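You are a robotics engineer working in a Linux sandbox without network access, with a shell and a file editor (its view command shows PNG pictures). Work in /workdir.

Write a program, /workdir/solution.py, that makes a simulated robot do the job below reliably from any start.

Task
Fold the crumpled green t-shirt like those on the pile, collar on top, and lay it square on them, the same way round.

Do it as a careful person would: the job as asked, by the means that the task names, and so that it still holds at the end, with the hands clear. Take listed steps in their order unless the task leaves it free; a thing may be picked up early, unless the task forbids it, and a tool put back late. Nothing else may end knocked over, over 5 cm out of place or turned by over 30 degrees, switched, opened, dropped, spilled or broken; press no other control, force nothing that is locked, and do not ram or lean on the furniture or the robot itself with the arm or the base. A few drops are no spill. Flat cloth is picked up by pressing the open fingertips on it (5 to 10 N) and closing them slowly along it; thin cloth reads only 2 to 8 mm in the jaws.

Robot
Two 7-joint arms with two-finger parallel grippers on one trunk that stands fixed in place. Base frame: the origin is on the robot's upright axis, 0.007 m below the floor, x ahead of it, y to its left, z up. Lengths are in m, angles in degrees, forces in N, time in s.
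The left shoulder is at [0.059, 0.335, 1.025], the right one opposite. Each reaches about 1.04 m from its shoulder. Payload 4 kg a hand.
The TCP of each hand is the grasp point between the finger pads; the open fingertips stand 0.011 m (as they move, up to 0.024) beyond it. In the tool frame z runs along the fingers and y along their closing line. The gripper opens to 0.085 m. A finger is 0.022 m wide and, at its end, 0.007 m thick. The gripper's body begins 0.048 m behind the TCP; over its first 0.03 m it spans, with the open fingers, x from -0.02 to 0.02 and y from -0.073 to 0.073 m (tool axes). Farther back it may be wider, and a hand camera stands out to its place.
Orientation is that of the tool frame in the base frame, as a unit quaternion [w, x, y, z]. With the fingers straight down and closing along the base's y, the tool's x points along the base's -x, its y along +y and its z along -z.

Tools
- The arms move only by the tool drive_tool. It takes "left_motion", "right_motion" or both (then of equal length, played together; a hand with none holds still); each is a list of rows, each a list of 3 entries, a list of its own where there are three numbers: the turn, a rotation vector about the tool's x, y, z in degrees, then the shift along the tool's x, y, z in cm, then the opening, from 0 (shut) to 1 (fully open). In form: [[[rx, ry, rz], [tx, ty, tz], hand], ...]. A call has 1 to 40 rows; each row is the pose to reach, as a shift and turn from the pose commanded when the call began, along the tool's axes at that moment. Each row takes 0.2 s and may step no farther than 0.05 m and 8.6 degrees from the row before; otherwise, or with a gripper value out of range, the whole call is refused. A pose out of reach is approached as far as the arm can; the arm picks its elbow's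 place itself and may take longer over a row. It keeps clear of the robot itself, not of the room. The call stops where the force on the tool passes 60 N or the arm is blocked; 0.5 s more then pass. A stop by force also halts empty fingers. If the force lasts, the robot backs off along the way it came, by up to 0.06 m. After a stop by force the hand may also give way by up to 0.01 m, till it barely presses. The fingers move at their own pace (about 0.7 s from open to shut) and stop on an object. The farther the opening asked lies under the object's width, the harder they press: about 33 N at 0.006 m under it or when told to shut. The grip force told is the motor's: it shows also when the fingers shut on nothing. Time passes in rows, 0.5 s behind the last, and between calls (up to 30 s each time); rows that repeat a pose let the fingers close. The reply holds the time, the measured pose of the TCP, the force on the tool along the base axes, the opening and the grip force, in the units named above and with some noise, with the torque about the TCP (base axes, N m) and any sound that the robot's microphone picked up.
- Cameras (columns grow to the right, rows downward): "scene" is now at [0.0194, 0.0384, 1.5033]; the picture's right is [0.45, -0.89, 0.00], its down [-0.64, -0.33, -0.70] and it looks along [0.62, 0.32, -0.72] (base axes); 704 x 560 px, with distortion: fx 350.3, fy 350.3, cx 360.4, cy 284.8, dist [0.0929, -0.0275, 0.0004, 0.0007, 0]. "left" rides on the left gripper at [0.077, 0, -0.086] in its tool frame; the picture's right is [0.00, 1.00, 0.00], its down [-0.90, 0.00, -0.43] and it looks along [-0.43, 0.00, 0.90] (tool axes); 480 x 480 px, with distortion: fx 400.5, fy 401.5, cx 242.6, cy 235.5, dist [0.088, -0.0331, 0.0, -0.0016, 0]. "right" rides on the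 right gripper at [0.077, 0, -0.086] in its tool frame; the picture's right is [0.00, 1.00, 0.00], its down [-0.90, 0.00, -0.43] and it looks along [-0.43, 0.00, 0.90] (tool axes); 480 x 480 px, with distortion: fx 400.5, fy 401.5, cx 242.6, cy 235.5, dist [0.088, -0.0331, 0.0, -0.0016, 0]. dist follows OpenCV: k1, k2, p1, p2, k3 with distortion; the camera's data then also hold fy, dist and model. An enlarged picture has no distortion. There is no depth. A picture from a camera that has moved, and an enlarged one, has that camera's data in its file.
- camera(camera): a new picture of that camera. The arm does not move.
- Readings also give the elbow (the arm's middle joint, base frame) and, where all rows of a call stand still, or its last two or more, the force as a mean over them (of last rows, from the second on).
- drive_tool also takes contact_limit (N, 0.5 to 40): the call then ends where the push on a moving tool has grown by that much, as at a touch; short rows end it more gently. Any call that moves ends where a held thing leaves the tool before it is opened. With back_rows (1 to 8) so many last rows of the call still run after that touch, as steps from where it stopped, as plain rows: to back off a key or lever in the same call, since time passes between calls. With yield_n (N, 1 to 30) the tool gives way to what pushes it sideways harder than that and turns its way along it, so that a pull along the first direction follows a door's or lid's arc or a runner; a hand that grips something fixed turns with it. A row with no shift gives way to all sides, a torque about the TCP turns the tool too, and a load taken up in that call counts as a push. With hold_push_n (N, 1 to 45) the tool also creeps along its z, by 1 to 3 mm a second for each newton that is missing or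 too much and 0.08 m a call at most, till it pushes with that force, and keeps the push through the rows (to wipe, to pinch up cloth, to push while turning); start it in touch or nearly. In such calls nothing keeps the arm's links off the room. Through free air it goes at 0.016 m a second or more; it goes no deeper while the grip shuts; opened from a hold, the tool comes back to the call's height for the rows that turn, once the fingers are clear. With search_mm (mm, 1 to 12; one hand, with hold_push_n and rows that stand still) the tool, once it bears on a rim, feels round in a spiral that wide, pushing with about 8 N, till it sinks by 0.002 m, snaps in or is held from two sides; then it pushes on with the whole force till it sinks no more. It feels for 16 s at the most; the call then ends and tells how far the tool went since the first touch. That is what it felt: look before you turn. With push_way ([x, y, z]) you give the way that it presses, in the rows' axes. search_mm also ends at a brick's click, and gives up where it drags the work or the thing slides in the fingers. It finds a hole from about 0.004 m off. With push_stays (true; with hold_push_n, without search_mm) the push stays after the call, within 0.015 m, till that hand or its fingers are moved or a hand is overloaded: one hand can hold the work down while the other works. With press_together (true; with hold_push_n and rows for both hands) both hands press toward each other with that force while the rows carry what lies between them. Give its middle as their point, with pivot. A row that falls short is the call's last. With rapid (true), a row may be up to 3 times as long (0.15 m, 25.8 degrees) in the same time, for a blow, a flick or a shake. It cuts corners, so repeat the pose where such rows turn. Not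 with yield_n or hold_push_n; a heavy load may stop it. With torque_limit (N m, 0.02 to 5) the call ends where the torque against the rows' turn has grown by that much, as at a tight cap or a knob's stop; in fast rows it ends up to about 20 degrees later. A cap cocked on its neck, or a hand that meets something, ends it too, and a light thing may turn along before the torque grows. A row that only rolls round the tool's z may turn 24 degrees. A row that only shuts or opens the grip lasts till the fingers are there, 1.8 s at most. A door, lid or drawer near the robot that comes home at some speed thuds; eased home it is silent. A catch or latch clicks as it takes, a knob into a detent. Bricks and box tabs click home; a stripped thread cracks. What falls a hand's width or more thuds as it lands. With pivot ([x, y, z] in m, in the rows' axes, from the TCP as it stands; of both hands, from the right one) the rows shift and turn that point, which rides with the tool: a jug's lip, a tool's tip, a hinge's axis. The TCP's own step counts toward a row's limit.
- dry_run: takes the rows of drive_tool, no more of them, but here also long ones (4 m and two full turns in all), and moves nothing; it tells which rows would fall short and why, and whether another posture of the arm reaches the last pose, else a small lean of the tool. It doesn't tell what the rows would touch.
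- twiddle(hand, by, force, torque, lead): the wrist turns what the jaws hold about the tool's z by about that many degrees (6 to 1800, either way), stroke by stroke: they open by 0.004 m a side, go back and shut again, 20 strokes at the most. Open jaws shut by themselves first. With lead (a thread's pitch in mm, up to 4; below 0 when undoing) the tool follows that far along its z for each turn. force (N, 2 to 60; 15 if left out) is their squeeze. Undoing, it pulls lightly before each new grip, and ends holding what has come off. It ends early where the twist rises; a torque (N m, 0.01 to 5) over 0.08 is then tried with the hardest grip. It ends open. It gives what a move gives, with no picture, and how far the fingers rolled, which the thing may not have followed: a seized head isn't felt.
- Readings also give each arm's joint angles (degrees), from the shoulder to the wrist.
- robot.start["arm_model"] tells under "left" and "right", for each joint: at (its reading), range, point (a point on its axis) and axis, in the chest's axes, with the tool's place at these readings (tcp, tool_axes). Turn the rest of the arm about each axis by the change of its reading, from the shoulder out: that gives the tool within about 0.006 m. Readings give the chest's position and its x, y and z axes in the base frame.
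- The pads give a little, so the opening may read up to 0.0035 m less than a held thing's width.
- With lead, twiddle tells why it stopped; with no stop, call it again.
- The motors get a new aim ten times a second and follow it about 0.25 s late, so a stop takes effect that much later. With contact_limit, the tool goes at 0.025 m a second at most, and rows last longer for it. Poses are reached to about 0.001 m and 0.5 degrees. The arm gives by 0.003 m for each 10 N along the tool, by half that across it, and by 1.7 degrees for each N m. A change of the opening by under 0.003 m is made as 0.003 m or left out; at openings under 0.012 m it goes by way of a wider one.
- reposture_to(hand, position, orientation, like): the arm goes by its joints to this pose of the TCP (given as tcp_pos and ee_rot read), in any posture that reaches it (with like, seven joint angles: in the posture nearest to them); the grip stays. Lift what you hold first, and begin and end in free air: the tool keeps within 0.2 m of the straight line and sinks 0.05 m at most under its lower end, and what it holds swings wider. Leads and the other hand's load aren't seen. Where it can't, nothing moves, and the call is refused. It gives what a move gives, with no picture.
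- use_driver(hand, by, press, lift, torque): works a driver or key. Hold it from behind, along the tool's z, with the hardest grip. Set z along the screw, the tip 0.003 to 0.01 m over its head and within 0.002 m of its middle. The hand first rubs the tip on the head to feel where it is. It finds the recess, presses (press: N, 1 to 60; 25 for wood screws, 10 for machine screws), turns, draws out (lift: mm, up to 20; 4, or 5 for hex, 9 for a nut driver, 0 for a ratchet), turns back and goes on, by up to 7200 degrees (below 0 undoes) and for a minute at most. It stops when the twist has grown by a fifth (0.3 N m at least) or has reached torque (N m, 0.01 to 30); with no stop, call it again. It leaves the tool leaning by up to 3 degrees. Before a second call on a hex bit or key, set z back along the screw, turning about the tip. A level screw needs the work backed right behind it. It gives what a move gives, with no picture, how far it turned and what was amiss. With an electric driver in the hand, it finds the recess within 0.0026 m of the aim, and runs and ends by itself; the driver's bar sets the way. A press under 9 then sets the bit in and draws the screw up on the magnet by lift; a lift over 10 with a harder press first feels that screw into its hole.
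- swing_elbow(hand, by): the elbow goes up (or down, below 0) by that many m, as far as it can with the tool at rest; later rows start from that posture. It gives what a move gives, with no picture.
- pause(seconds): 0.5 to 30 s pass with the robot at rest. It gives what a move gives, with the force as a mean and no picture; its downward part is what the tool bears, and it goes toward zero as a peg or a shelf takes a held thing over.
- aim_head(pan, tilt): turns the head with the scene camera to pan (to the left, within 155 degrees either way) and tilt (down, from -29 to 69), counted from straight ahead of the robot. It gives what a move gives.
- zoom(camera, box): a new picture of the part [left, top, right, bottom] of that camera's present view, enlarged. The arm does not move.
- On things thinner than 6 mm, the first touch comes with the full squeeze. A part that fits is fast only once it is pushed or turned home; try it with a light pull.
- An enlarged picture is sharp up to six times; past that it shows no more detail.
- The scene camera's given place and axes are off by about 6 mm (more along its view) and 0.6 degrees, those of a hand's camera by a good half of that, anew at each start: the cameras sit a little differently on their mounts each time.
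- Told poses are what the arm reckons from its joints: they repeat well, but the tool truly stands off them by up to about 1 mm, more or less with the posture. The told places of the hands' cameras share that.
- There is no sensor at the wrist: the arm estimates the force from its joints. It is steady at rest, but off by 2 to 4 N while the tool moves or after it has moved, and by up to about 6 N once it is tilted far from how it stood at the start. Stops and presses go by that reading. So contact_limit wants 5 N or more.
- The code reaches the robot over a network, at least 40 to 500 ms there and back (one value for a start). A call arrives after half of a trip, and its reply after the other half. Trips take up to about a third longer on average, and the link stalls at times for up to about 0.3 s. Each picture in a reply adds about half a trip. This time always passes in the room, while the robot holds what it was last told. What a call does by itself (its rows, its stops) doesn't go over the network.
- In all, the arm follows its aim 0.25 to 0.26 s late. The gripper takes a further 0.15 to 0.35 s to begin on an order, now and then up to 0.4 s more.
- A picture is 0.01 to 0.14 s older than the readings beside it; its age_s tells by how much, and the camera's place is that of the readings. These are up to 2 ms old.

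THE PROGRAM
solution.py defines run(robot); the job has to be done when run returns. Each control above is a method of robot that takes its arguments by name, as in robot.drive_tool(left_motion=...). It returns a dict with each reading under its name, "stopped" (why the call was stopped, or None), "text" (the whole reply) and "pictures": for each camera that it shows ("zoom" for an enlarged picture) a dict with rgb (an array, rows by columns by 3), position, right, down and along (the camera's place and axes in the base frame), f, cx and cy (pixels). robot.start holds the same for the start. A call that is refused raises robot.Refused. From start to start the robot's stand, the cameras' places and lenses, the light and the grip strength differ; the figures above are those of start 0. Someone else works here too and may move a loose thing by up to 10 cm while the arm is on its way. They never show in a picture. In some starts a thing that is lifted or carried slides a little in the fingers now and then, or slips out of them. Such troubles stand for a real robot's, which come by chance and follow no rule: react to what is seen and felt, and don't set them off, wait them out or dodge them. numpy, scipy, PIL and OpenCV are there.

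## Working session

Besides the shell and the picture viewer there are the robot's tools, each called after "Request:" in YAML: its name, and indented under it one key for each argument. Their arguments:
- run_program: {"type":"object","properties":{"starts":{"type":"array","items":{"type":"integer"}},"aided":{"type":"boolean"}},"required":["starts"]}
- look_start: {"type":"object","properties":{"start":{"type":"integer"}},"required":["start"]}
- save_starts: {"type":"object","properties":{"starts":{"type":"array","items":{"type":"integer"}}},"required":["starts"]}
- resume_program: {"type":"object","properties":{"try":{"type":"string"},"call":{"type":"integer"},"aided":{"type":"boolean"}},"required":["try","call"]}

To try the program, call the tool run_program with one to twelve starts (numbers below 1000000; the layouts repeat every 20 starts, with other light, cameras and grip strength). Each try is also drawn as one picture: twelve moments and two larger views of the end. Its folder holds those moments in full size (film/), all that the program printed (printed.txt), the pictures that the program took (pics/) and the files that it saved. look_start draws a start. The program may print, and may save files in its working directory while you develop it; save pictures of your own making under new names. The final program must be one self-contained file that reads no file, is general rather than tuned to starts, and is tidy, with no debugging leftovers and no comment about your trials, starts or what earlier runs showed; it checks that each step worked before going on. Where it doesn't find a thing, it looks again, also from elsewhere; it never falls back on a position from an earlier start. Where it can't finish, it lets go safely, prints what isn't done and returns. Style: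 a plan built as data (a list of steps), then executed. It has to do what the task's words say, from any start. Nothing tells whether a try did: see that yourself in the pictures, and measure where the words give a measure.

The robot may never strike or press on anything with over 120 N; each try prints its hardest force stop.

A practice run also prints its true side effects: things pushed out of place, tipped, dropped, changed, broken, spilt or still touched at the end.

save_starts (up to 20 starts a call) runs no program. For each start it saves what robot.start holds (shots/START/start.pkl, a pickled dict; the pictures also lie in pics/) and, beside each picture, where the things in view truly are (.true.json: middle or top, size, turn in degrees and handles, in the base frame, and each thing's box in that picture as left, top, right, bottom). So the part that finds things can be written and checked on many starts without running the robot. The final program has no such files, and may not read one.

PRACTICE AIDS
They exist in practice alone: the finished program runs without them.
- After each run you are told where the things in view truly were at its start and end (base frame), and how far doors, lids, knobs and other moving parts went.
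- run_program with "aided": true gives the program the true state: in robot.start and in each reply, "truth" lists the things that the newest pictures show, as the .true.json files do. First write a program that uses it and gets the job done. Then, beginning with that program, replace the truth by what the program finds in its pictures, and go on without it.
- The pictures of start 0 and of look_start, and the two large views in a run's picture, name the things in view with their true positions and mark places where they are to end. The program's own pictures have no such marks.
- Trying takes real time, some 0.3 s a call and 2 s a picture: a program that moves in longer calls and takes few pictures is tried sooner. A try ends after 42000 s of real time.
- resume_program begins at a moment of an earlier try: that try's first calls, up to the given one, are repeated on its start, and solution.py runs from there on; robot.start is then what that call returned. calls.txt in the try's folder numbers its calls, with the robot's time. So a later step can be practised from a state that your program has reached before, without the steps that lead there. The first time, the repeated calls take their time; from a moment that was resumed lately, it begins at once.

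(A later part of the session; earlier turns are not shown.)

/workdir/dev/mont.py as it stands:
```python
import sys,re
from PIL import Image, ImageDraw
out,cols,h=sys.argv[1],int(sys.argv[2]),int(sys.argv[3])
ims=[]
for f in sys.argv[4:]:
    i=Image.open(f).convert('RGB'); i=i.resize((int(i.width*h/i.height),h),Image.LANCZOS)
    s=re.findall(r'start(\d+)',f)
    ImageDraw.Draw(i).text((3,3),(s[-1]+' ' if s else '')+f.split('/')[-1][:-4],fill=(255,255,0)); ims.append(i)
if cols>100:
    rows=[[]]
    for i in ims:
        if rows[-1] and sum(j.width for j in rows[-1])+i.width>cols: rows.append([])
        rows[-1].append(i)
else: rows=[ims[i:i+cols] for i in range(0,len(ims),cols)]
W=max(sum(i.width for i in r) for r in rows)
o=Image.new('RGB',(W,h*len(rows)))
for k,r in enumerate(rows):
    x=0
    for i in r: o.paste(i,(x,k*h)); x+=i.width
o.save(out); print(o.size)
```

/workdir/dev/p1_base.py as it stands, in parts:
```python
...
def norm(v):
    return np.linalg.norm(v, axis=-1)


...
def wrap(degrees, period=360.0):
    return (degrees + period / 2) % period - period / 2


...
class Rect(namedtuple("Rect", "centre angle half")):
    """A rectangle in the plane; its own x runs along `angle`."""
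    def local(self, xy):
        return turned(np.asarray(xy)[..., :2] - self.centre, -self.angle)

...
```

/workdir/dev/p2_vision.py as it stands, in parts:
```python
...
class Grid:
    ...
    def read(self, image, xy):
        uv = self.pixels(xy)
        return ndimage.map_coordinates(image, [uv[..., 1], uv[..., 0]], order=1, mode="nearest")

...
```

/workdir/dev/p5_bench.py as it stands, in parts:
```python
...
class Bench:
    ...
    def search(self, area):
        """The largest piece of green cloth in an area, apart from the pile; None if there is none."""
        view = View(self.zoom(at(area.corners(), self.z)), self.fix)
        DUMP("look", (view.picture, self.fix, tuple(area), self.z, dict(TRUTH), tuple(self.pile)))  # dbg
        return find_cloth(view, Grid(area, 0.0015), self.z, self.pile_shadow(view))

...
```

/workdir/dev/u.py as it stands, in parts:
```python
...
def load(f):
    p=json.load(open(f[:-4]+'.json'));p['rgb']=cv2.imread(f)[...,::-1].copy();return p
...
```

```bash
cd /workdir/runs; grep -vE "^      (truth|>)" 018_start3000/log.txt | cut -c1-260 | sed -n 40,150p
```

```text
STEP have the shirt lie clear of the pile 48.8
#18 t=49 zoom rows 0 real 1 sim 0.0  
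pile Rect(centre=array([ 0.742, -0.303]), angle=2.9756534654076057, half=array([0.114, 0.092])) Lettering(frame=Rect(centre=array([ 0.735, -0.292]), angle=-175.53218292195453, half=array([0.016, 0.03 ])), area=0.00293625) [([0.742, -0.294, 0.762], 4.0), ([0.75
miss 0.0016
#19 t=49 zoom rows 0 real 1 sim 0.0  
#20 t=49 zoom rows 0 real 1 sim 0.0  
pile Rect(centre=array([ 0.742, -0.303]), angle=2.738215295320076, half=array([0.114, 0.092])) Lettering(frame=Rect(centre=array([ 0.735, -0.292]), angle=-175.759300929554, half=array([0.016, 0.031])), area=0.0029295000000000002) [([0.742, -0.294, 0.762], 4.0)
miss 0.0017
STEP spread the shirt face up 48.8
#21 t=49 zoom rows 0 real 1 sim 0.0  
match 0.36 up 0 cover 0.27
#22 t=57 drive_tool rows 15 real 12 sim 8.0 {'rapid': True} 
      r [0.652 0.106 0.749] hd 37 ln 4 w 0.0404 F [-1.1, -0.4, -0.6] g 0.0 j [33, 74, -18, 28, 18, 75, -4]
#23 t=58 drive_tool rows 3 real 15 sim 1.4  
      r [0.655 0.106 0.734] hd 37 ln 4 w 0.0404 F [-0.4, -1.1, 2.2] g 1.1 j [33, 77, -18, 26, 18, 75, -4]
#24 t=60 drive_tool rows 3 real 32 sim 2.2 {'hold_push_n': 6.5} 
      r [0.657 0.106 0.734] hd 37 ln 4 w 0.0032 F [0.2, -2.0, 6.7] g 20.8 j [33, 77, -18, 25, 18, 76, -4]
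      err mm {'l': array([-1., -1., -1.]), 'r': array([ 2., -0.,  3.])}
#25 t=70 drive_tool rows 40 real 147 sim 9.7 {'rapid': True} 
      r [ 0.805 -0.024  0.818] hd 22 ln 18 w 0.0032 F [-2.0, -0.9, 0.6] g 20.8 j [19, 70, -16, 29, 17, 65, -5]
#26 t=72 drive_tool rows 2 real 21 sim 1.5  
      r [ 0.83  -0.092  0.756] hd 17 ln 16 w 0.0032 F [-0.5, -0.8, 0.7] g 21.0 j [14, 75, -15, 27, 16, 63, -4]
      err mm {'l': array([-1., -1., -1.]), 'r': array([-1.,  2., -5.])}
#27 t=72 zoom rows 0 real 6 sim 0.0  
#28 t=76 drive_tool rows 12 real 52 sim 4.1 {'rapid': True} 
      l [0.781 0.251 0.751] hd -6 ln 2 w 0.0404 F [-1.8, 0.4, -0.4] g 0.0 j [5, 74, -8, 26, 8, 78, -2]
      err mm {'l': array([ 0., -2.,  0.]), 'r': array([-1.,  2., -6.])}
#29 t=77 drive_tool rows 3 real 22 sim 1.5  
      l [0.782 0.253 0.734] hd -6 ln 2 w 0.0408 F [-1.0, 0.8, 3.8] g 0.4 j [4, 75, -8, 27, 8, 76, -2]
      err mm {'l': array([0., 0., 3.]), 'r': array([-1.,  2., -5.])}
#30 t=79 drive_tool rows 3 real 35 sim 2.0 {'hold_push_n': 6.5} 
      l [0.782 0.252 0.736] hd -6 ln 2 w 0.0036 F [-1.4, -1.4, 6.9] g 20.9 j [4, 76, -8, 25, 8, 77, -2]
      err mm {'l': array([ 1., -1.,  4.]), 'r': array([-1.,  2., -6.])}
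#31 t=82 drive_tool rows 7 real 50 sim 2.8  
      r [ 0.835 -0.127  0.787] hd 18 ln 16 w 0.0252 F [0.1, 0.2, 1.5] g 0.0 j [11, 72, -16, 28, 16, 65, -1]
      err mm {'l': array([0., 0., 0.]), 'r': array([-2.,  2., -5.])}
#32 t=86 drive_tool rows 12 real 71 sim 4.1 {'rapid': True} 
      r [ 0.25  -0.686  1.024] hd -62 ln 0 w 0.0499 F [-0.8, -0.3, 0.7] g 0.0 j [-62, 13, 0, 91, 0, 76, 0]
      err mm {'l': array([ 0.,  0., -0.]), 'r': array([ 2., -3., -6.])}
#33 t=95 drive_tool rows 37 real 121 sim 8.5 {'rapid': True} 
      l [0.731 0.484 0.756] hd 13 ln 0 w 0.0032 F [-0.7, 0.0, 0.9] g 20.4 j [-14, 68, -4, 40, 4, 72, -1]
      err mm {'l': array([-1.,  2., -6.]), 'r': array([ 3., -2., -6.])}
#34 t=95 zoom rows 0 real 5 sim 0.0  
plan 0 cost 74 skew 0 ('left', 'right') tilt 0.0 grip 0
#35 t=100 drive_tool rows 14 real 71 sim 5.2 {'rapid': True} 
      r [0.691 0.045 0.747] hd 31 ln 4 w 0.0400 F [-0.5, -0.2, 0.3] g 0.1 j [27, 75, -20, 28, 20, 75, -5]
      err mm {'l': array([-1.,  2., -6.]), 'r': array([-2., -1., -4.])}
#36 t=102 drive_tool rows 2 real 32 sim 2.1  
      r [0.693 0.047 0.732] hd 31 ln 4 w 0.0400 F [-1.5, -1.0, 1.5] g 0.2 j [27, 77, -20, 25, 20, 76, -4]
      err mm {'l': array([-1.,  2., -6.]), 'r': array([ 0.,  1., -0.])}
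#37 t=104 drive_tool rows 3 real 41 sim 2.4 {'hold_push_n': 6.5} 
      r [0.694 0.049 0.733] hd 31 ln 4 w 0.0036 F [-1.1, 1.2, 5.8] g 20.5 j [27, 77, -20, 26, 20, 75, -5]
      err mm {'l': array([-1.,  2., -6.]), 'r': array([1., 3., 1.])}
#38 t=109 drive_tool rows 17 real 71 sim 4.4  
      l [0.527 0.224 1.03 ] hd 18 ln 0 w 0.0032 F [-0.3, -0.9, 0.4] g 20.7 j [8, 24, -6, 75, 2, 81, -32]
      r [ 0.528 -0.223  1.031] hd 36 ln 0 w 0.0032 F [-1.2, 0.1, -0.7] g 20.8 j [-4, 26, -27, 74, 12, 83, 14]
      err mm {'l': array([-2.,  1., -6.]), 'r': array([-0., -3., -5.])}
#39 t=109 zoom rows 0 real 4 sim 0.0  
#40 t=114 drive_tool rows 16 real 70 sim 5.0  stopped in row 16 (right hand): the force on the tool passed its limit
      l [0.848 0.225 0.739] hd 18 ln 14 w 0.0032 F [-0.8, -0.7, 1.0] g 20.7 j [7, 76, -4, 27, 4, 64, -26]
      r [ 0.847 -0.223  0.736] hd 36 ln 13 w 0.0032 F [-1.5, -0.1, 1.5] g 20.2 j [4, 78, -19, 23, 19, 67, 24]
SETBACK a move was stopped: stopped in row 16 (right hand): the force on the tool passed its limit at 88 N (the readings are from after the stop); the commanded pose is now the measured one
#41 t=116 drive_tool rows 7 real 32 sim 2.3  
      l [0.848 0.225 0.77 ] hd 18 ln 14 w 0.0252 F [-0.2, -0.2, -0.7] g 0.1 j [7, 74, -4, 25, 4, 67, -26]
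      r [ 0.846 -0.222  0.766] hd 36 ln 14 w 0.0252 F [-1.6, -0.3, -0.5] g 0.0 j [4, 75, -19, 25, 19, 68, 24]
#42 t=120 drive_tool rows 11 real 3 sim 3.9 {'rapid': True} 
      l [0.249 0.684 1.028] hd 62 ln 0 w 0.0504 F [-1.3, -0.4, 1.3] g 0.1 j [-55, 13, 10, 90, -3, 77, 3]
      r [ 0.247 -0.684  1.028] hd -62 ln 0 w 0.0504 F [-0.8, -0.5, 1.2] g 0.1 j [-60, 13, 3, 91, -1, 76, 1]
STEP have the shirt lie clear of the pile 119.9
#43 t=120 zoom rows 0 real 1 sim 0.0  
pile Rect(centre=array([ 0.741, -0.29 ]), angle=56.14327778682645, half=array([0.114, 0.092])) Lettering(frame=Rect(centre=array([ 0.744, -0.292]), angle=145.68821977333283, half=array([0.016, 0.031])), area=0.00291375) [([0.75, -0.296, 0.762], -34.0), ([0.756
miss 0.0115
#44 t=120 zoom rows 0 real 1 sim 0.0  
pile Rect(centre=array([ 0.159, -0.003]), angle=-1.3172361808009354, half=array([0.114, 0.092])) Lettering(frame=Rect(centre=array([ 0.746, -0.292]), angle=146.21276808982864, half=array([0.015, 0.031])), area=0.00262575) [([0.75, -0.296, 0.762], -34.0), ([0.7
miss 0.0076
#45 t=120 zoom rows 0 real 1 sim 0.0  
#46 t=120 zoom rows 0 real 1 sim 0.0  
#47 t=120 zoom rows 0 real 1 sim 0.0  
SETBACK the pile cannot be made out
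#48 t=126 drive_tool rows 7 real 2 sim 6.6  
      l [0.248 0.685 1.06 ] hd 62 ln 0 w 0.0252 F [-0.7, -0.2, 0.3] g 0.2 j [-54, 12, 10, 86, -2, 82, 3]
      r [ 0.247 -0.684  1.058] hd -62 ln 0 w 0.0252 F [-1.8, 1.2, 0.2] g 0.0 j [-60, 12, 3, 86, -1, 82, 1]
STEP have the shirt lie clear of the pile 126.5
#49 t=126 zoom rows 0 real 1 sim 0.0  
#50 t=126 zoom rows 0 real 1 sim 0.0  
#51 t=126 zoom rows 0 real 1 sim 0.0  
#52 t=126 zoom rows 0 real 1 sim 0.0  
#53 t=126 zoom rows 0 real 1 sim 0.0  
SETBACK the pile cannot be made out
#54 t=131 drive_tool rows 7 real 2 sim 4.8  
      l [0.248 0.684 1.092] hd 62 ln 0 w 0.0252 F [-0.7, -1.0, -0.4] g 0.0 j [-54, 12, 10, 81, -2, 88, 3]
      r [ 0.247 -0.684  1.091] hd -62 ln 0 w 0.0252 F [-1.4, -1.0, -0.2] g 0.1 j [-60, 12, 3, 81, -1, 88, 1]
#55 t=133 drive_tool rows 3 real 1 sim 2.0 {'rapid': True} 
      l [0.248 0.683 1.031] hd 62 ln 0 w 0.0504 F [-0.6, -0.1, 1.1] g 0.0 j [-56, 12, 8, 91, -2, 77, 2]
      r [ 0.247 -0.683  1.03 ] hd -62 ln 0 w 0.0504 F [-1.7, -0.2, 2.0] g 0.0 j [-59, 13, 4, 90, -1, 77, 1]
STEP have the shirt lie clear of the pile 133.3
#56 t=133 zoom rows 0 real 1 sim 0.0  
#57 t=133 zoom rows 0 real 1 sim 0.0  
#58 t=133 zoom rows 0 real 1 sim 0.0  
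#59 t=133 zoom rows 0 real 1 sim 0.0  
#60 t=133 zoom rows 0 real 1 sim 0.0  
SETBACK the pile cannot be made out
#61 t=139 drive_tool rows 7 real 2 sim 5.4  
      l [0.248 0.683 1.061] hd 62 ln 0 w 0.0252 F [-0.3, -0.4, 0.1] g 0.0 j [-56, 12, 8, 86, -2, 82, 2]
      r [ 0.248 -0.683  1.062] hd -62 ln 0 w 0.0256 F [-0.6, -0.3, 0.6] g 0.1 j [-59, 12, 4, 86, -1, 82, 1]
#62 t=141 drive_tool rows 3 real 1 sim 1.9  
      l [0.248 0.683 1.03 ] hd 62 ln 0 w 0.0504 F [0.3, -0.4, 0.7] g 0.0 j [-56, 13, 8, 90, -2, 77, 2]
      r [ 0.248 -0.683  1.03 ] hd -62 ln 0 w 0.0504 F [-1.2, 0.8, 0.2] g 0.1 j [-62, 13, 1, 90, 0, 77, 0]
STEP have the shirt lie clear of the pile 140.6
#63 t=141 zoom rows 0 real 1 sim 0.0  
#64 t=141 zoom rows 0 real 1 sim 0.0  
```

```bash
cd /workdir/dev; cat L.py; cat > t26.py <<'E'
from L import *
import glob, pickle
for d in sorted(glob.glob("../runs/018_*")):
    fs = sorted(glob.glob(d + "/k*_scan.pkl"))
    if len(fs) < 2: continue
    pics, top, z, T = pickle.load(open(fs[-1], "rb"))
    t = sorted(T["pile"], key=lambda x: -x[0][2])[0]; R = Rect(np.array(t[0][:2]), t[1], np.array([.1145, .0945]))
    s = T["shirt"]
    if d.endswith("3004"): print(s, T["pile"])
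    print(d[-9:], "top est", R.local(top[0]), round(wrap(top[1] - R.angle), 1), top[2], {k: v for k, v in s.items() if k in ("size", "yaw")}, R.local(np.array(s.get("centre", [0,0]))))
E
python t26.py; cd ../runs; grep -h -B1 "^miss" 01[5678]_*/log.txt | grep "^miss" | awk '{print $2}' | sort -n | awk '{a[NR]=$1} END {for (i=1;i<=20;i++) printf "%s ", a[int(NR*i/20)]; print NR}'
```

```text
import pickle,glob,sys,re,os
_src=''.join(open('/workdir/dev/'+f).read() for f in sorted(os.listdir('/workdir/dev')) if re.match(r'p\d.*\.py$',f))
exec(compile(_src,'parts','exec'))
np.set_printoptions(precision=3,suppress=True,linewidth=200)
def save(f,im): cv2.imwrite(f,np.ascontiguousarray(im[...,::-1]) if im.ndim==3 else im)
def tile(ims,cols):
    h=max(i.shape[0] for i in ims); w=max(i.shape[1] for i in ims)
    o=np.zeros((h*((len(ims)+cols-1)//cols),w*cols,3),np.uint8)
    for k,i in enumerate(ims): o[k//cols*h:k//cols*h+i.shape[0],k%cols*w:k%cols*w+i.shape[1]]=i
    return o
def LOG(*a):
    if os.environ.get('V'): print('   ',*a)
def SHOW(*a,**k): pass
DUMP=LASTFOLD=OWN=SHOW
_start107 top est [0.005 0.033] -38.1 [0.111 0.094] {} [-0.039  0.067]
start2009 top est [-0.001  0.   ] 1.2 [0.11  0.092] {} [ 0.001 -0.002]
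start2014 top est [-0.001  0.002] 0.2 [0.11  0.092] {} [-0.013  0.003]
start2019 top est [-0.003  0.002] 0.5 [0.11 0.09] {} [-0.008  0.007]
start3002 top est [-0.002  0.002] 0.2 [0.111 0.091] {} [-0.003  0.002]
start3003 top est [-0.002 -0.003] -0.2 [0.111 0.093] {} [-0.004 -0.007]
{'name': 'green t-shirt', 'centre': [0.788, 0.177, 0.786], 'corners': [[0.773, 0.31, 0.782], [0.656, 0.152, 0.787], [0.798, 0.043, 0.793], [0.926, 0.193, 0.788]], 'top_z': 0.808, 'own_corners': [[0.847, 0.245, 0.778], [0.876, 0.222, 0.776], [0.782, 0.221, 0.776], [0.836, 0.176, 0.783]], 'lies_open': 0.29, 'neck': [0.853, 0.267, 0.785]} [([0.784, 0.178, 0.765], 49.0), ([0.799, 0.18, 0.743], 47.0)]
start3004 top est [-0.    -0.002] 0.6 [0.111 0.092] {} [ 0.002 -0.004]
start3005 top est [-0.001  0.013] -3.5 [0.111 0.091] {} [-0.01   0.008]
start3006 top est [0.001 0.   ] -0.1 [0.112 0.093] {} [-0.006  0.001]
start3009 top est [ 0.002 -0.001] 0.3 [0.113 0.093] {} [-0.045 -0.009]
0.0015 0.0016 0.0017 0.0017 0.0017 0.0018 0.0018 0.0018 0.0018 0.0019 0.0019 0.0019 0.0020 0.0020 0.0021 0.0021 0.0022 0.0029 0.0076 0.0401 328
```

```bash
cd /workdir/runs; python ../dev/mont.py /tmp/m.jpg 5 380 $(for d in 018_*; do ls $d/d*_final.jpg 2>/dev/null | tail -1; done); for d in 018_*; do ls $d/d*_final.jpg 2>/dev/null | tail -1; done
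```

```text
(1699, 760)
018_start107/d183_final.jpg
018_start2009/d168_final.jpg
018_start2014/d186_final.jpg
018_start2019/d134_final.jpg
018_start3002/d152_final.jpg
018_start3003/d154_final.jpg
018_start3004/d170_final.jpg
018_start3005/d135_final.jpg
018_start3006/d171_final.jpg
018_start3009/d155_final.jpg
```

View /tmp/m.jpg

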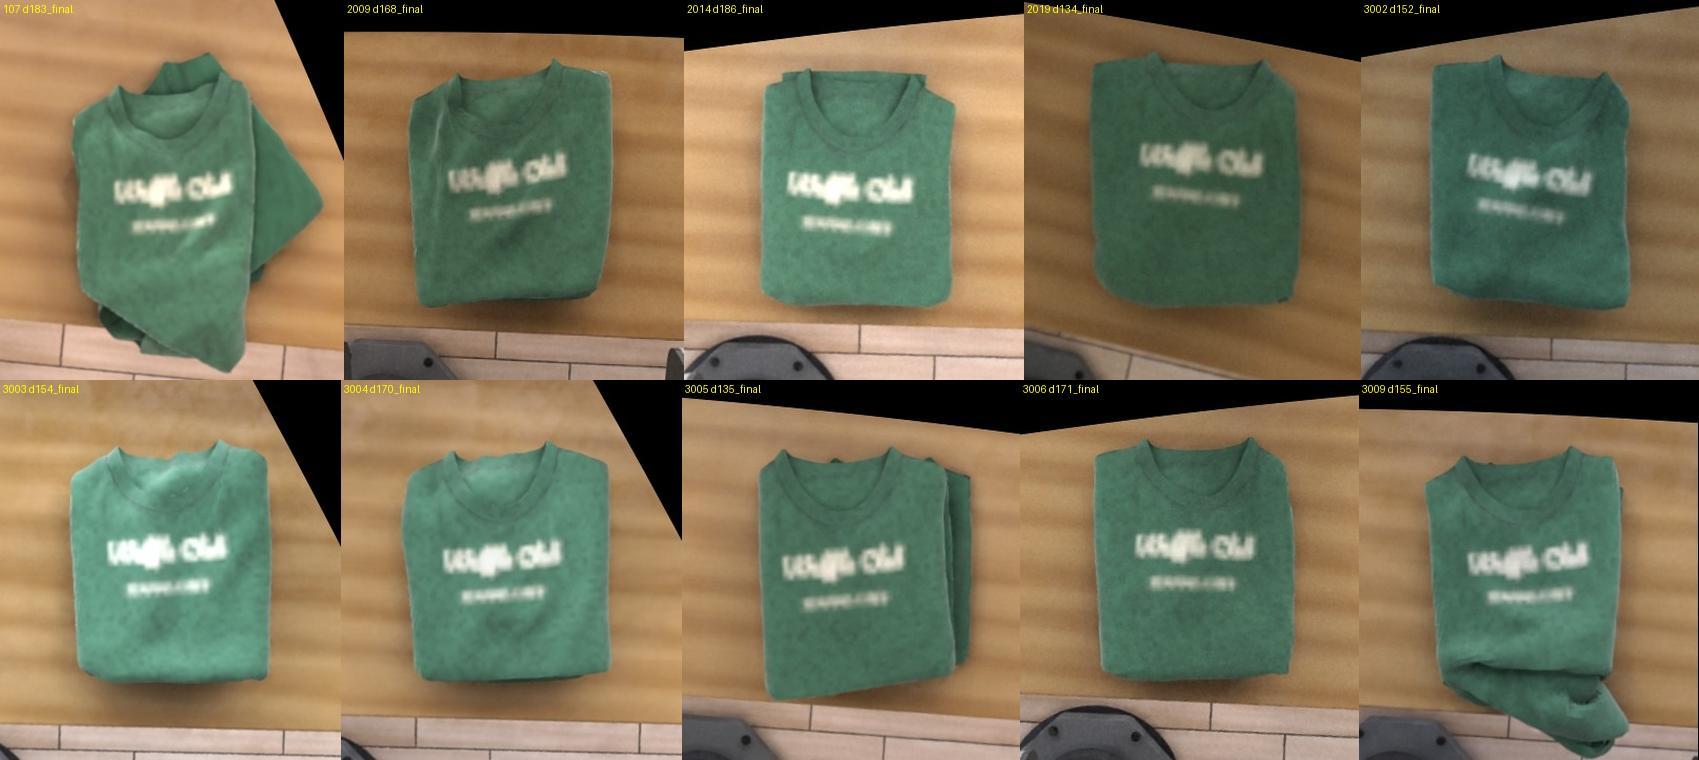

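```bash
cd /workdir/runs; ls 018_start107/pics | tail -8; python ../dev/mont.py /tmp/m.jpg 9 200 018_start107/d*_far*.jpg 018_start107/d*_zig*.jpg 018_start3005/d*_far*.jpg 018_start3005/d*_zig*.jpg; grep -E "^(zig|last fold)" 018_start107/log.txt | tail -11; grep -E "^(zig|last fold)" 018_start3005/log.txt | tail -10
```

```text
234_zoom.json
234_zoom.png
235_zoom.json
235_zoom.png
239_zoom.json
239_zoom.png
240_zoom.json
240_zoom.png
(2250, 800)
last fold cost 115 grip 39 swing -1 tilt 25 side 1 ('left', 'right') askew [0, 0] leans [-18.  -0.  12.   0.] [ 28. -55.  24. -13.] [ -7. -27.  28. -26.]
last fold cost 112 grip 39 swing 5 tilt 25 side 1 ('left', 'right') askew [0, 0] leans [-18.   0.  12.  -0.] [ 23. -57.  25. -17.] [-15. -27.  16. -25.]
zig F nearC [116  82] nearW [-105   80] farC [124 -87] farW [-98 -74] neck [96  1] h 32 w [0.0038, 0.0053]
zig C nearC [122  68] nearW [-105   80] farC [115 -81] farW [-94 -63] neck [96  4] h 41 w [0.0038, 0.0046]
zig B nearC [112  57] nearW [-104   79] farC [ 94 -86] farW [-103  -75] neck [94  5] h 37 w [0.0035, 0.0046]
zig A nearC [114  55] nearW [-104   79] farC [ 95 -96] farW [-97 -92] neck [96  6] h 45 w [0.0035, 0.0038]
zig L nearC [112  53] nearW [-106   77] farC [114 -76] farW [-115  -57] neck [97  5] h 42 w [0.0032, 0.0038]
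zig K nearC [109  57] nearW [-181   51] farC [ 42 -83] farW [-181   51] neck [ 74 -23] h 51 w [0.0032, 0.0032]
zig F nearC [109  57] nearW [-183   46] farC [ 17 -98] farW [-183   46] neck [ 75 -24] h 50 w [0.0032, 0.0032]
zig C nearC [109  57] nearW [-182   59] farC [ 21 -95] farW [-182   59] neck [ 75 -23] h 50 w [0.0032, 0.0028]
zig B nearC [119  48] nearW [-175   91] farC [ 33 -83] farW [-175   91] neck [ 77 -29] h 44 w [0.0028, 0.0028]
last fold cost 118 grip 36 swing 17 tilt 25 side -1 ('right', 'left') askew [0, 0] leans [ 0.  0. 27.  0.] [ -3.   7.   9. -18.] [  0.  25.  32. -34.]
zig L nearC [93 81] nearW [-105   83] farC [ 95 -86] farW [-114  -77] neck [102  -7] h 34 w [0.0045, 0.0035]
zig A nearC [93 81] nearW [-109   78] farC [ 92 -96] farW [-112  -84] neck [102  -7] h 38 w [0.0045, 0.0032]
zig B nearC [93 79] nearW [-109   74] farC [ 92 -92] farW [-114  -76] neck [101 -13] h 38 w [0.0045, 0.0032]
zig C nearC [92 79] nearW [-109   70] farC [ 98 -93] farW [-110  -80] neck [103 -12] h 33 w [0.0045, 0.0032]
zig F nearC [91 78] nearW [-110   70] farC [ 95 -96] farW [-109  -89] neck [103 -10] h 33 w [0.004, 0.0029]
zig K nearC [92 79] nearW [-109   70] farC [ 94 -96] farW [-110  -92] neck [103 -11] h 33 w [0.004, 0.0029]
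zig L nearC [92 79] nearW [-107   70] farC [ 94 -96] farW [-110  -91] neck [104 -12] h 32 w [0.004, 0.0029]
zig A nearC [93 73] nearW [-108   66] farC [  96 -103] farW [-110  -97] neck [106 -14] h 31 w [0.004, 0.0024]
zig B nearC [95 71] nearW [-108   66] farC [ 98 -94] farW [-112  -90] neck [105 -18] h 36 w [0.0035, 0.0024]
```

View /tmp/m.jpg

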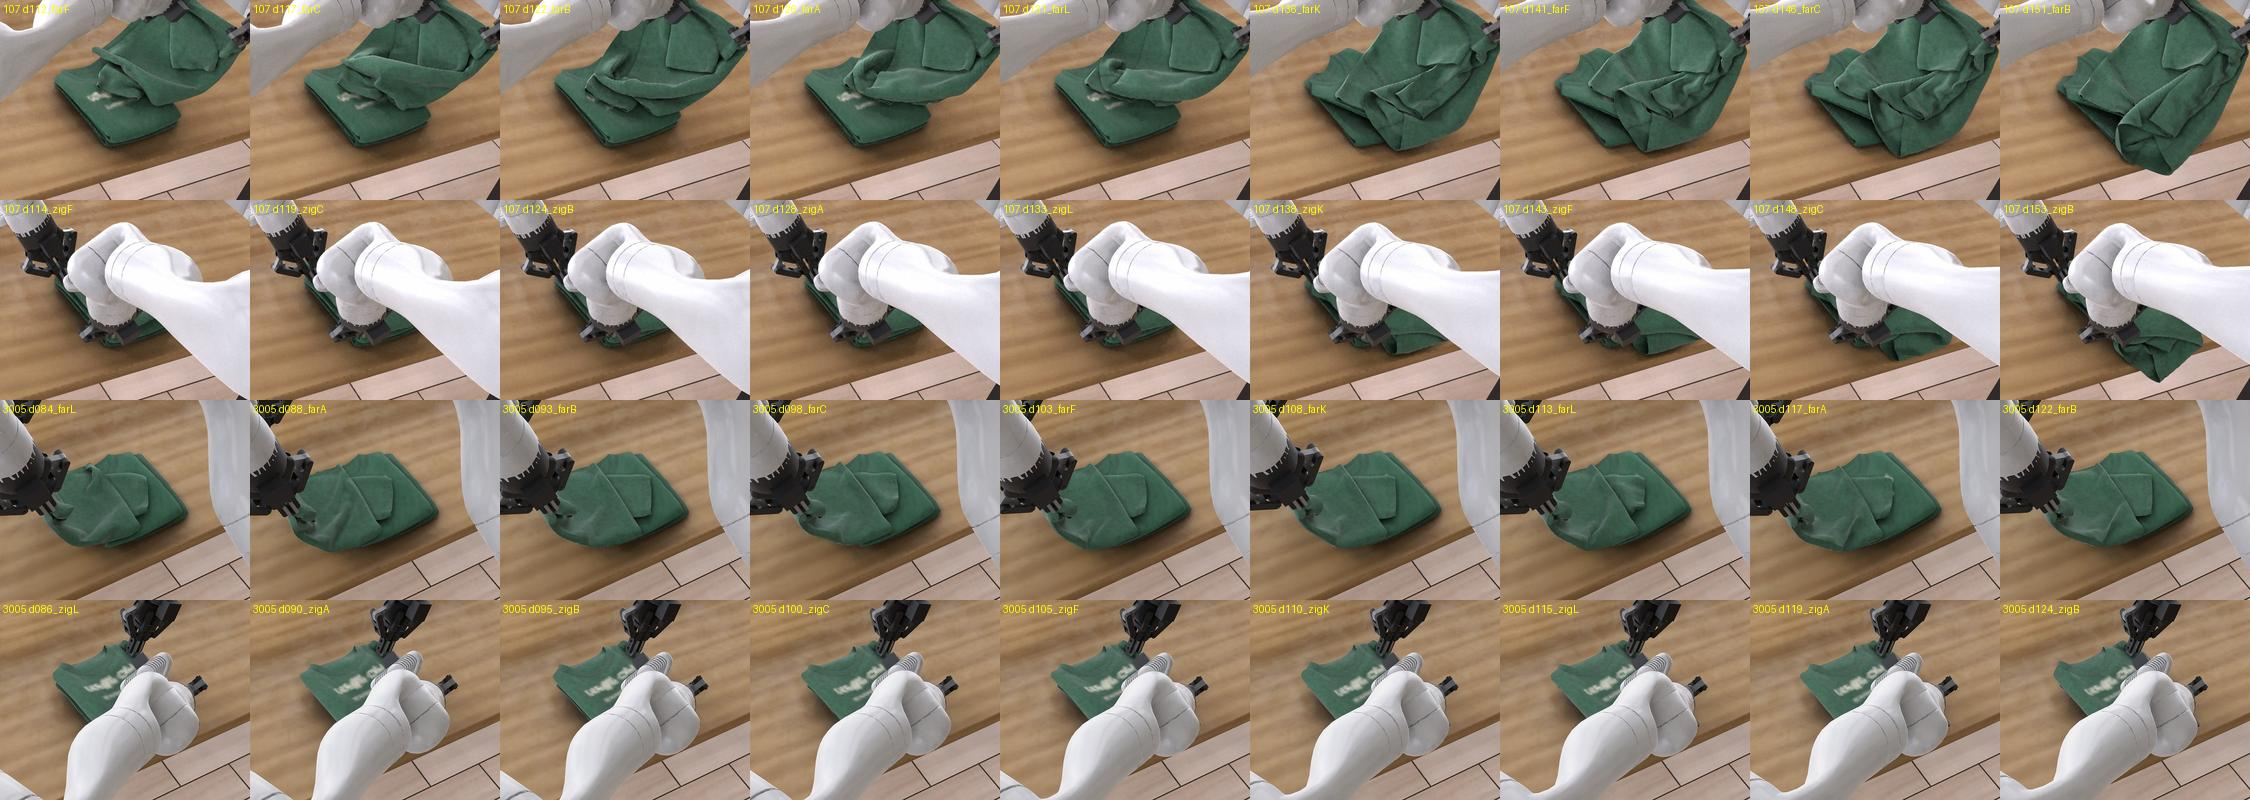

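```bash
cd /workdir/runs; awk '/^#129 /,/^#139 /' 018_start107/log.txt | cut -c1-230; cat 018_start107/pics/133_zoom.json | head -c 1500; ls 018_start107 | head -80 | tr '\n' ' '
```

```text
#129 t=424 drive_tool rows 40 real 140 sim 9.6  
      l [ 0.962 -0.016  0.964] hd 46 ln 54 w 0.0035 F [-2.6, -1.8, 1.5] g 20.4 j [15, 68, -26, 30, 35, 32, -80]
      r [ 0.878 -0.145  0.959] hd 46 ln 29 w 0.0035 F [-0.1, 2.6, 0.2] g 20.7 j [10, 60, -12, 28, 11, 63, 30]
#130 t=426 drive_tool rows 5 real 34 sim 1.8  
      l [ 1.    -0.052  0.922] hd 46 ln 65 w 0.0032 F [-2.8, -1.6, 1.2] g 20.4 j [18, 76, -19, 27, 38, 14, -88]
      r [ 0.903 -0.171  0.917] hd 46 ln 31 w 0.0035 F [0.0, 2.5, -1.1] g 20.8 j [8, 64, -11, 29, 11, 58, 32]
      err mm {'l': array([-2.,  1., -3.]), 'r': array([-3., -4., -7.])}
#131 t=426 zoom rows 0 real 6 sim 0.0  
      truth [[1.026, -0.008, 0.862], [0.864, 0.06, 0.784], [0.843, 0.086, 0.781], [0.929, -0.066, 0.806]] [1.028, -0.013, 0.861] 0.28 0.933 
far L own [[107, -152, 87], [41, 9, 9], [44, 43, 6], [-2, -125, 31]]
#132 t=432 drive_tool rows 22 real 105 sim 6.0  
      l [0.823 0.12  0.787] hd 46 ln 31 w 0.0032 F [-0.7, -1.8, 3.7] g 21.1 j [-5, 80, -51, 26, 22, 68, -54]
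      r [0.721 0.008 0.787] hd 45 ln 30 w 0.0038 F [0.9, -0.5, 3.0] g 20.5 j [40, 58, 8, 65, 25, 40, -9]
      err mm {'l': array([-2.,  1., -3.]), 'r': array([-1., -4., -3.])}
#133 t=432 zoom rows 0 real 9 sim 0.0  
      truth [[0.903, 0.103, 0.781], [0.861, 0.063, 0.782], [0.843, 0.087, 0.777], [0.869, -0.006, 0.801]] [0.907, 0.097, 0.787] 0.27 0.818 
zig L nearC [112  53] nearW [-106   77] farC [114 -76] farW [-115  -57] neck [97  5] h 42 w [0.0032, 0.0038]
#134 t=442 drive_tool rows 40 real 141 sim 9.8  
      l [0.885 0.059 0.946] hd 46 ln 34 w 0.0032 F [-1.5, -0.8, 2.7] g 20.6 j [11, 64, -35, 29, 37, 58, -75]
      r [ 0.782 -0.051  0.942] hd 46 ln 22 w 0.0032 F [-1.8, 1.7, -0.3] g 20.6 j [11, 58, -20, 33, 6, 71, 26]
#135 t=445 drive_tool rows 13 real 51 sim 3.4  
      l [ 1.001 -0.053  0.931] hd 46 ln 65 w 0.0032 F [-1.3, -0.9, 3.0] g 21.0 j [18, 76, -23, 27, 44, 15, -91]
      r [ 0.901 -0.168  0.926] hd 46 ln 30 w 0.0032 F [-0.2, 2.2, -1.5] g 21.0 j [8, 63, -13, 28, 13, 59, 31]
      err mm {'l': array([-2.,  2., -4.]), 'r': array([-3., -4., -9.])}
#136 t=445 zoom rows 0 real 7 sim 0.0  
      truth [[0.793, -0.07, 0.804], [0.757, -0.017, 0.759], [0.805, 0.077, 0.78], [0.922, -0.059, 0.818]] [1.009, -0.004, 0.875] 0.35 0.943 
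far K own [[-104, 55, 29], [-60, 102, -15], [41, 76, 5], [-64, -68, 43]]
#137 t=451 drive_tool rows 22 real 94 sim 6.0  
      l [0.823 0.12  0.787] hd 46 ln 31 w 0.0032 F [1.1, -1.6, 2.5] g 21.0 j [-5, 80, -53, 27, 25, 67, -55]
      r [0.719 0.009 0.784] hd 46 ln 30 w 0.0032 F [-0.5, 0.8, -1.4] g 21.0 j [39, 58, 6, 65, 27, 40, -10]
      err mm {'l': array([-2.,  1., -3.]), 'r': array([-2., -3., -7.])}
#138 t=451 zoom rows 0 real 7 sim 0.0  
      truth [[0.77, -0.072, 0.791], [0.756, -0.012, 0.757], [0.804, 0.079, 0.777], [0.866, -0.006, 0.79]] [0.91, 0.086, 0.778] 0.27 0.827 
zig K nearC [109  57] nearW [-181   51] farC [ 42 -83] farW [-181   51] neck [ 74 -23] h 51 w [0.0032, 0.0032]
#139 t=461 drive_tool rows 40 real 124 sim 9.7  
calls.txt d021_heap.jpg d026_rope.jpg d033_rope.jpg d038_air.jpg d042_heap.jpg d047_rope.jpg d052_air.jpg d056_heap.jpg d061_rope.jpg d066_air.jpg d070_open.jpg d075_air.jpg d080_flat.jpg d085_air.jpg d089_half.jpg d090_half.jpg d106_crease.jpg d106_half.jpg d112_farF.jpg d114_zigF.jpg d117_farC.jpg d119_zigC.jpg d122_farB.jpg d124_zigB.jpg d126_farA.jpg d128_zigA.jpg d131_farL.jpg d133_zigL.jpg d136_farK.jpg d138_zigK.jpg d141_farF.jpg d143_zigF.jpg d146_farC.jpg d148_zigC.jpg d151_farB.jpg d153_zigB.jpg d163_laid.jpg d164_side.jpg d183_final.jpg d184_side.jpg film film.png k017_bench.pkl k019_look.pkl k021_look.pkl k026_look.pkl k033_look.pkl k042_look.pkl k047_look.pkl k056_look.pkl k061_look.pkl k070_look.pkl k079_look.pkl k089_look.pkl k105_scan.pkl k106_look.pkl k163_scan.pkl k183_scan.pkl log.txt pics printed.txt solution.py cat: 018_start107/pics/133_zoom.json: No such file or directory
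```

```bash
cd /workdir/runs; cat > ../dev/t27.py <<'E'
import glob, re, ast, numpy as np
for d in sorted(glob.glob("01[0-9]_*")):
    try: L = open(d + "/log.txt").read().split("\n")
    except: continue
    ps, sh = [], []
    stop = False
    for l in L:
        if l.startswith("STEP slide"): break
        if l.startswith("pile ") and "[([" in l:
            p = ast.literal_eval(l[l.index("[(["):]); ps.append(np.mean([x[0] for x in p], 0))
        if "hold_push_n" in l: stop = True
        if l.startswith("      truth") and not stop:
            sh.append(ast.literal_eval(re.search(r"\[\[.*?\]\]", l).group(0)))
    if ps and sh:
        a = np.linalg.norm(np.array(ps) - ps[0], axis=1).max(); b = np.linalg.norm(np.array(sh).mean(1) - np.mean(sh[0], 0), axis=1).max()
        if a > 0.01 or b > 0.01: print(d, "pile %.3f shirt %.3f" % (a, b))
E
python ../dev/t27.py; grep -h "^inspect" 01[567]_*/log.txt; grep -h "^SETBACK" 01[4567]_*/log.txt | cut -c1-120 | sort | uniq -c | sort -rn; grep -c REPINCH 01[5678]_*/log.txt | grep -v ":0"
```

```text
013_start5 pile 0.012 shirt 0.000
014_start0 pile 0.201 shirt 0.000
014_start15 pile 0.198 shirt 0.000
014_start16 pile 0.200 shirt 0.000
014_start19 pile 0.202 shirt 0.000
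014_start3 pile 0.204 shirt 0.000
014_start4 pile 0.201 shirt 0.000
014_start5 pile 0.201 shirt 0.000
014_start8 pile 0.204 shirt 0.000
014_start9 pile 0.204 shirt 0.000
015_start5 pile 0.012 shirt 0.000
017_start2000 pile 0.011 shirt 0.000
017_start2001 pile 0.013 shirt 0.000
017_start2014 pile 0.013 shirt 0.000
018_start3000 pile 0.014 shirt 0.000
inspect [0.011 0.003 0.012 0.01 ] [0.01  0.001] 3.6924724101374977 Lettering(frame=Rect(centre=array([0.836, 0.134]), angle=-121.18075183070255, half=array([0.016, 0.031])), area=0.0031439999999999997)
inspect [0.007 0.004 0.004 0.017] [-0.018  0.   ] 7.807800746931974 Lettering(frame=Rect(centre=array([ 0.63 , -0.252]), angle=-170.25344192956396, half=array([0.016, 0.03 ])), area=0.0031609999999999997)
inspect [0.007 0.004 0.023 0.024] [-0.002  0.008] 11.436664490377666 Lettering(frame=Rect(centre=array([0.858, 0.173]), angle=-116.7181450459375, half=array([0.016, 0.03 ])), area=0.00309)
inspect [0.009 0.008 0.015 0.005] [0.009 0.004] -2.502989056403976 Lettering(frame=Rect(centre=array([ 0.661, -0.189]), angle=179.53777314116144, half=array([0.016, 0.031])), area=0.003143)
inspect [0.01  0.004 0.01  0.014] [0.008 0.003] 8.441686295928207 Lettering(frame=Rect(centre=array([0.863, 0.058]), angle=-127.79076307277265, half=array([0.015, 0.031])), area=0.002877)
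inspect [0.005 0.008 0.016 0.01 ] [-0.004  0.002] -4.239792405740559 Lettering(frame=Rect(centre=array([ 0.74 , -0.246]), angle=-175.5021356113773, half=array([0.016, 0.032])), area=0.003192)
inspect [ 0.003 -0.002  0.01   0.004] [-0.001  0.001] 1.5615925301114544 Lettering(frame=Rect(centre=array([ 0.623, -0.246]), angle=-177.13471843151743, half=array([0.016, 0.031])), area=0.003041)
inspect [0.012 0.011 0.001 0.021] [0.012 0.006] 1.8433749127493684 Lettering(frame=Rect(centre=array([0.82 , 0.203]), angle=-126.23662320511025, half=array([0.016, 0.031])), area=0.003188)
inspect [ 0.012  0.011 -0.003  0.003] [-0.009  0.003] -3.7791939317143033 Lettering(frame=Rect(centre=array([ 0.636, -0.342]), angle=178.64524511599365, half=array([0.017, 0.03 ])), area=0.0033889999999999997)
inspect [ 0.017  0.011  0.037 -0.005] [-0.002  0.004] 6.254803662678881 Lettering(frame=Rect(centre=array([0.804, 0.061]), angle=-128.62917664427107, half=array([0.016, 0.029])), area=0.0027519999999999997)
inspect [ 0.008  0.005 -0.005  0.01 ] [0.005 0.001] 5.40066025715123 Lettering(frame=Rect(centre=array([0.804, 0.065]), angle=-130.22303389145267, half=array([0.015, 0.03 ])), area=0.002868)
inspect [ 0.011  0.001 -0.004  0.014] [ 0.015 -0.001] 3.0870765124329296 Lettering(frame=Rect(centre=array([ 0.814, -0.128]), angle=-170.1851306582726, half=array([0.016, 0.032])), area=0.0032749999999999997)
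inspect [ 0.012  0.011 -0.001  0.018] [0.002 0.005] 3.7534428476072037 Lettering(frame=Rect(centre=array([0.888, 0.08 ]), angle=-123.78600605858436, half=array([0.016, 0.029])), area=0.002705)
inspect [0.008 0.004 0.01  0.001] [-0.004  0.004] -5.954199851151145 Lettering(frame=Rect(centre=array([ 0.623, -0.246]), angle=174.85736292856842, half=array([0.016, 0.031])), area=0.00324)
inspect [ 0.008  0.002 -0.005  0.011] [-0.002 -0.004] 6.5295804202260115 Lettering(frame=Rect(centre=array([0.804, 0.12 ]), angle=-131.8758040876543, half=array([0.016, 0.031])), area=0.0030499999999999998)
inspect [0.003 0.01  0.005 0.005] [-0.01   0.003] 0.8970996561204458 Lettering(frame=Rect(centre=array([ 0.709, -0.204]), angle=-170.60796204685153, half=array([0.017, 0.032])), area=0.0034709999999999997)
inspect [-0.003  0.001  0.004  0.003] [-0.004  0.002] 0.6953911600421918 Lettering(frame=Rect(centre=array([ 0.64 , -0.222]), angle=-171.85958481164036, half=array([0.016, 0.031])), area=0.003047)
inspect [0.008 0.003 0.011 0.004] [ 0.004 -0.001] 0.2754921710318854 Lettering(frame=Rect(centre=array([ 0.649, -0.242]), angle=-178.60640833931893, half=array([0.016, 0.03 ])), area=0.0031699999999999996)
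inspect [-0.002 -0.002  0.005  0.011] [-0.008  0.001] 7.6746002099031045 Lettering(frame=Rect(centre=array([0.854, 0.046]), angle=-129.39015637424518, half=array([0.015, 0.03 ])), area=0.003057)
inspect [ 0.021 -0.003 -0.008  0.013] [ 0.022 -0.006] 3.6241575731561966 Lettering(frame=Rect(centre=array([ 0.766, -0.255]), angle=-170.6316184151164, half=array([0.016, 0.032])), area=0.003377)
inspect [0.006 0.002 0.004 0.006] [-0.001 -0.001] -1.1767759254881298 Lettering(frame=Rect(centre=array([ 0.633, -0.325]), angle=175.35038390387064, half=array([0.017, 0.032])), area=0.0034159999999999998)
      2 SETBACK the pile cannot be made out
      2 SETBACK the fold across the waist is not straight or not in the middle
      2 SETBACK the fingers get too little cloth
      1 SETBACK the shirt does not lie square on the pile
      1 SETBACK the hands cannot take the shirt to the pile from where it lies
      1 SETBACK the hands cannot lay the shirt out from there
      1 SETBACK the chest does not lie smooth on top
015_start15/log.txt:5
015_start5/log.txt:1
017_start2000/log.txt:1
017_start2007/log.txt:3
017_start2016/log.txt:1
017_start2019/log.txt:1
018_start2009/log.txt:1
018_start2019/log.txt:1
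018_start3002/log.txt:1
018_start3004/log.txt:2
018_start3006/log.txt:1
```

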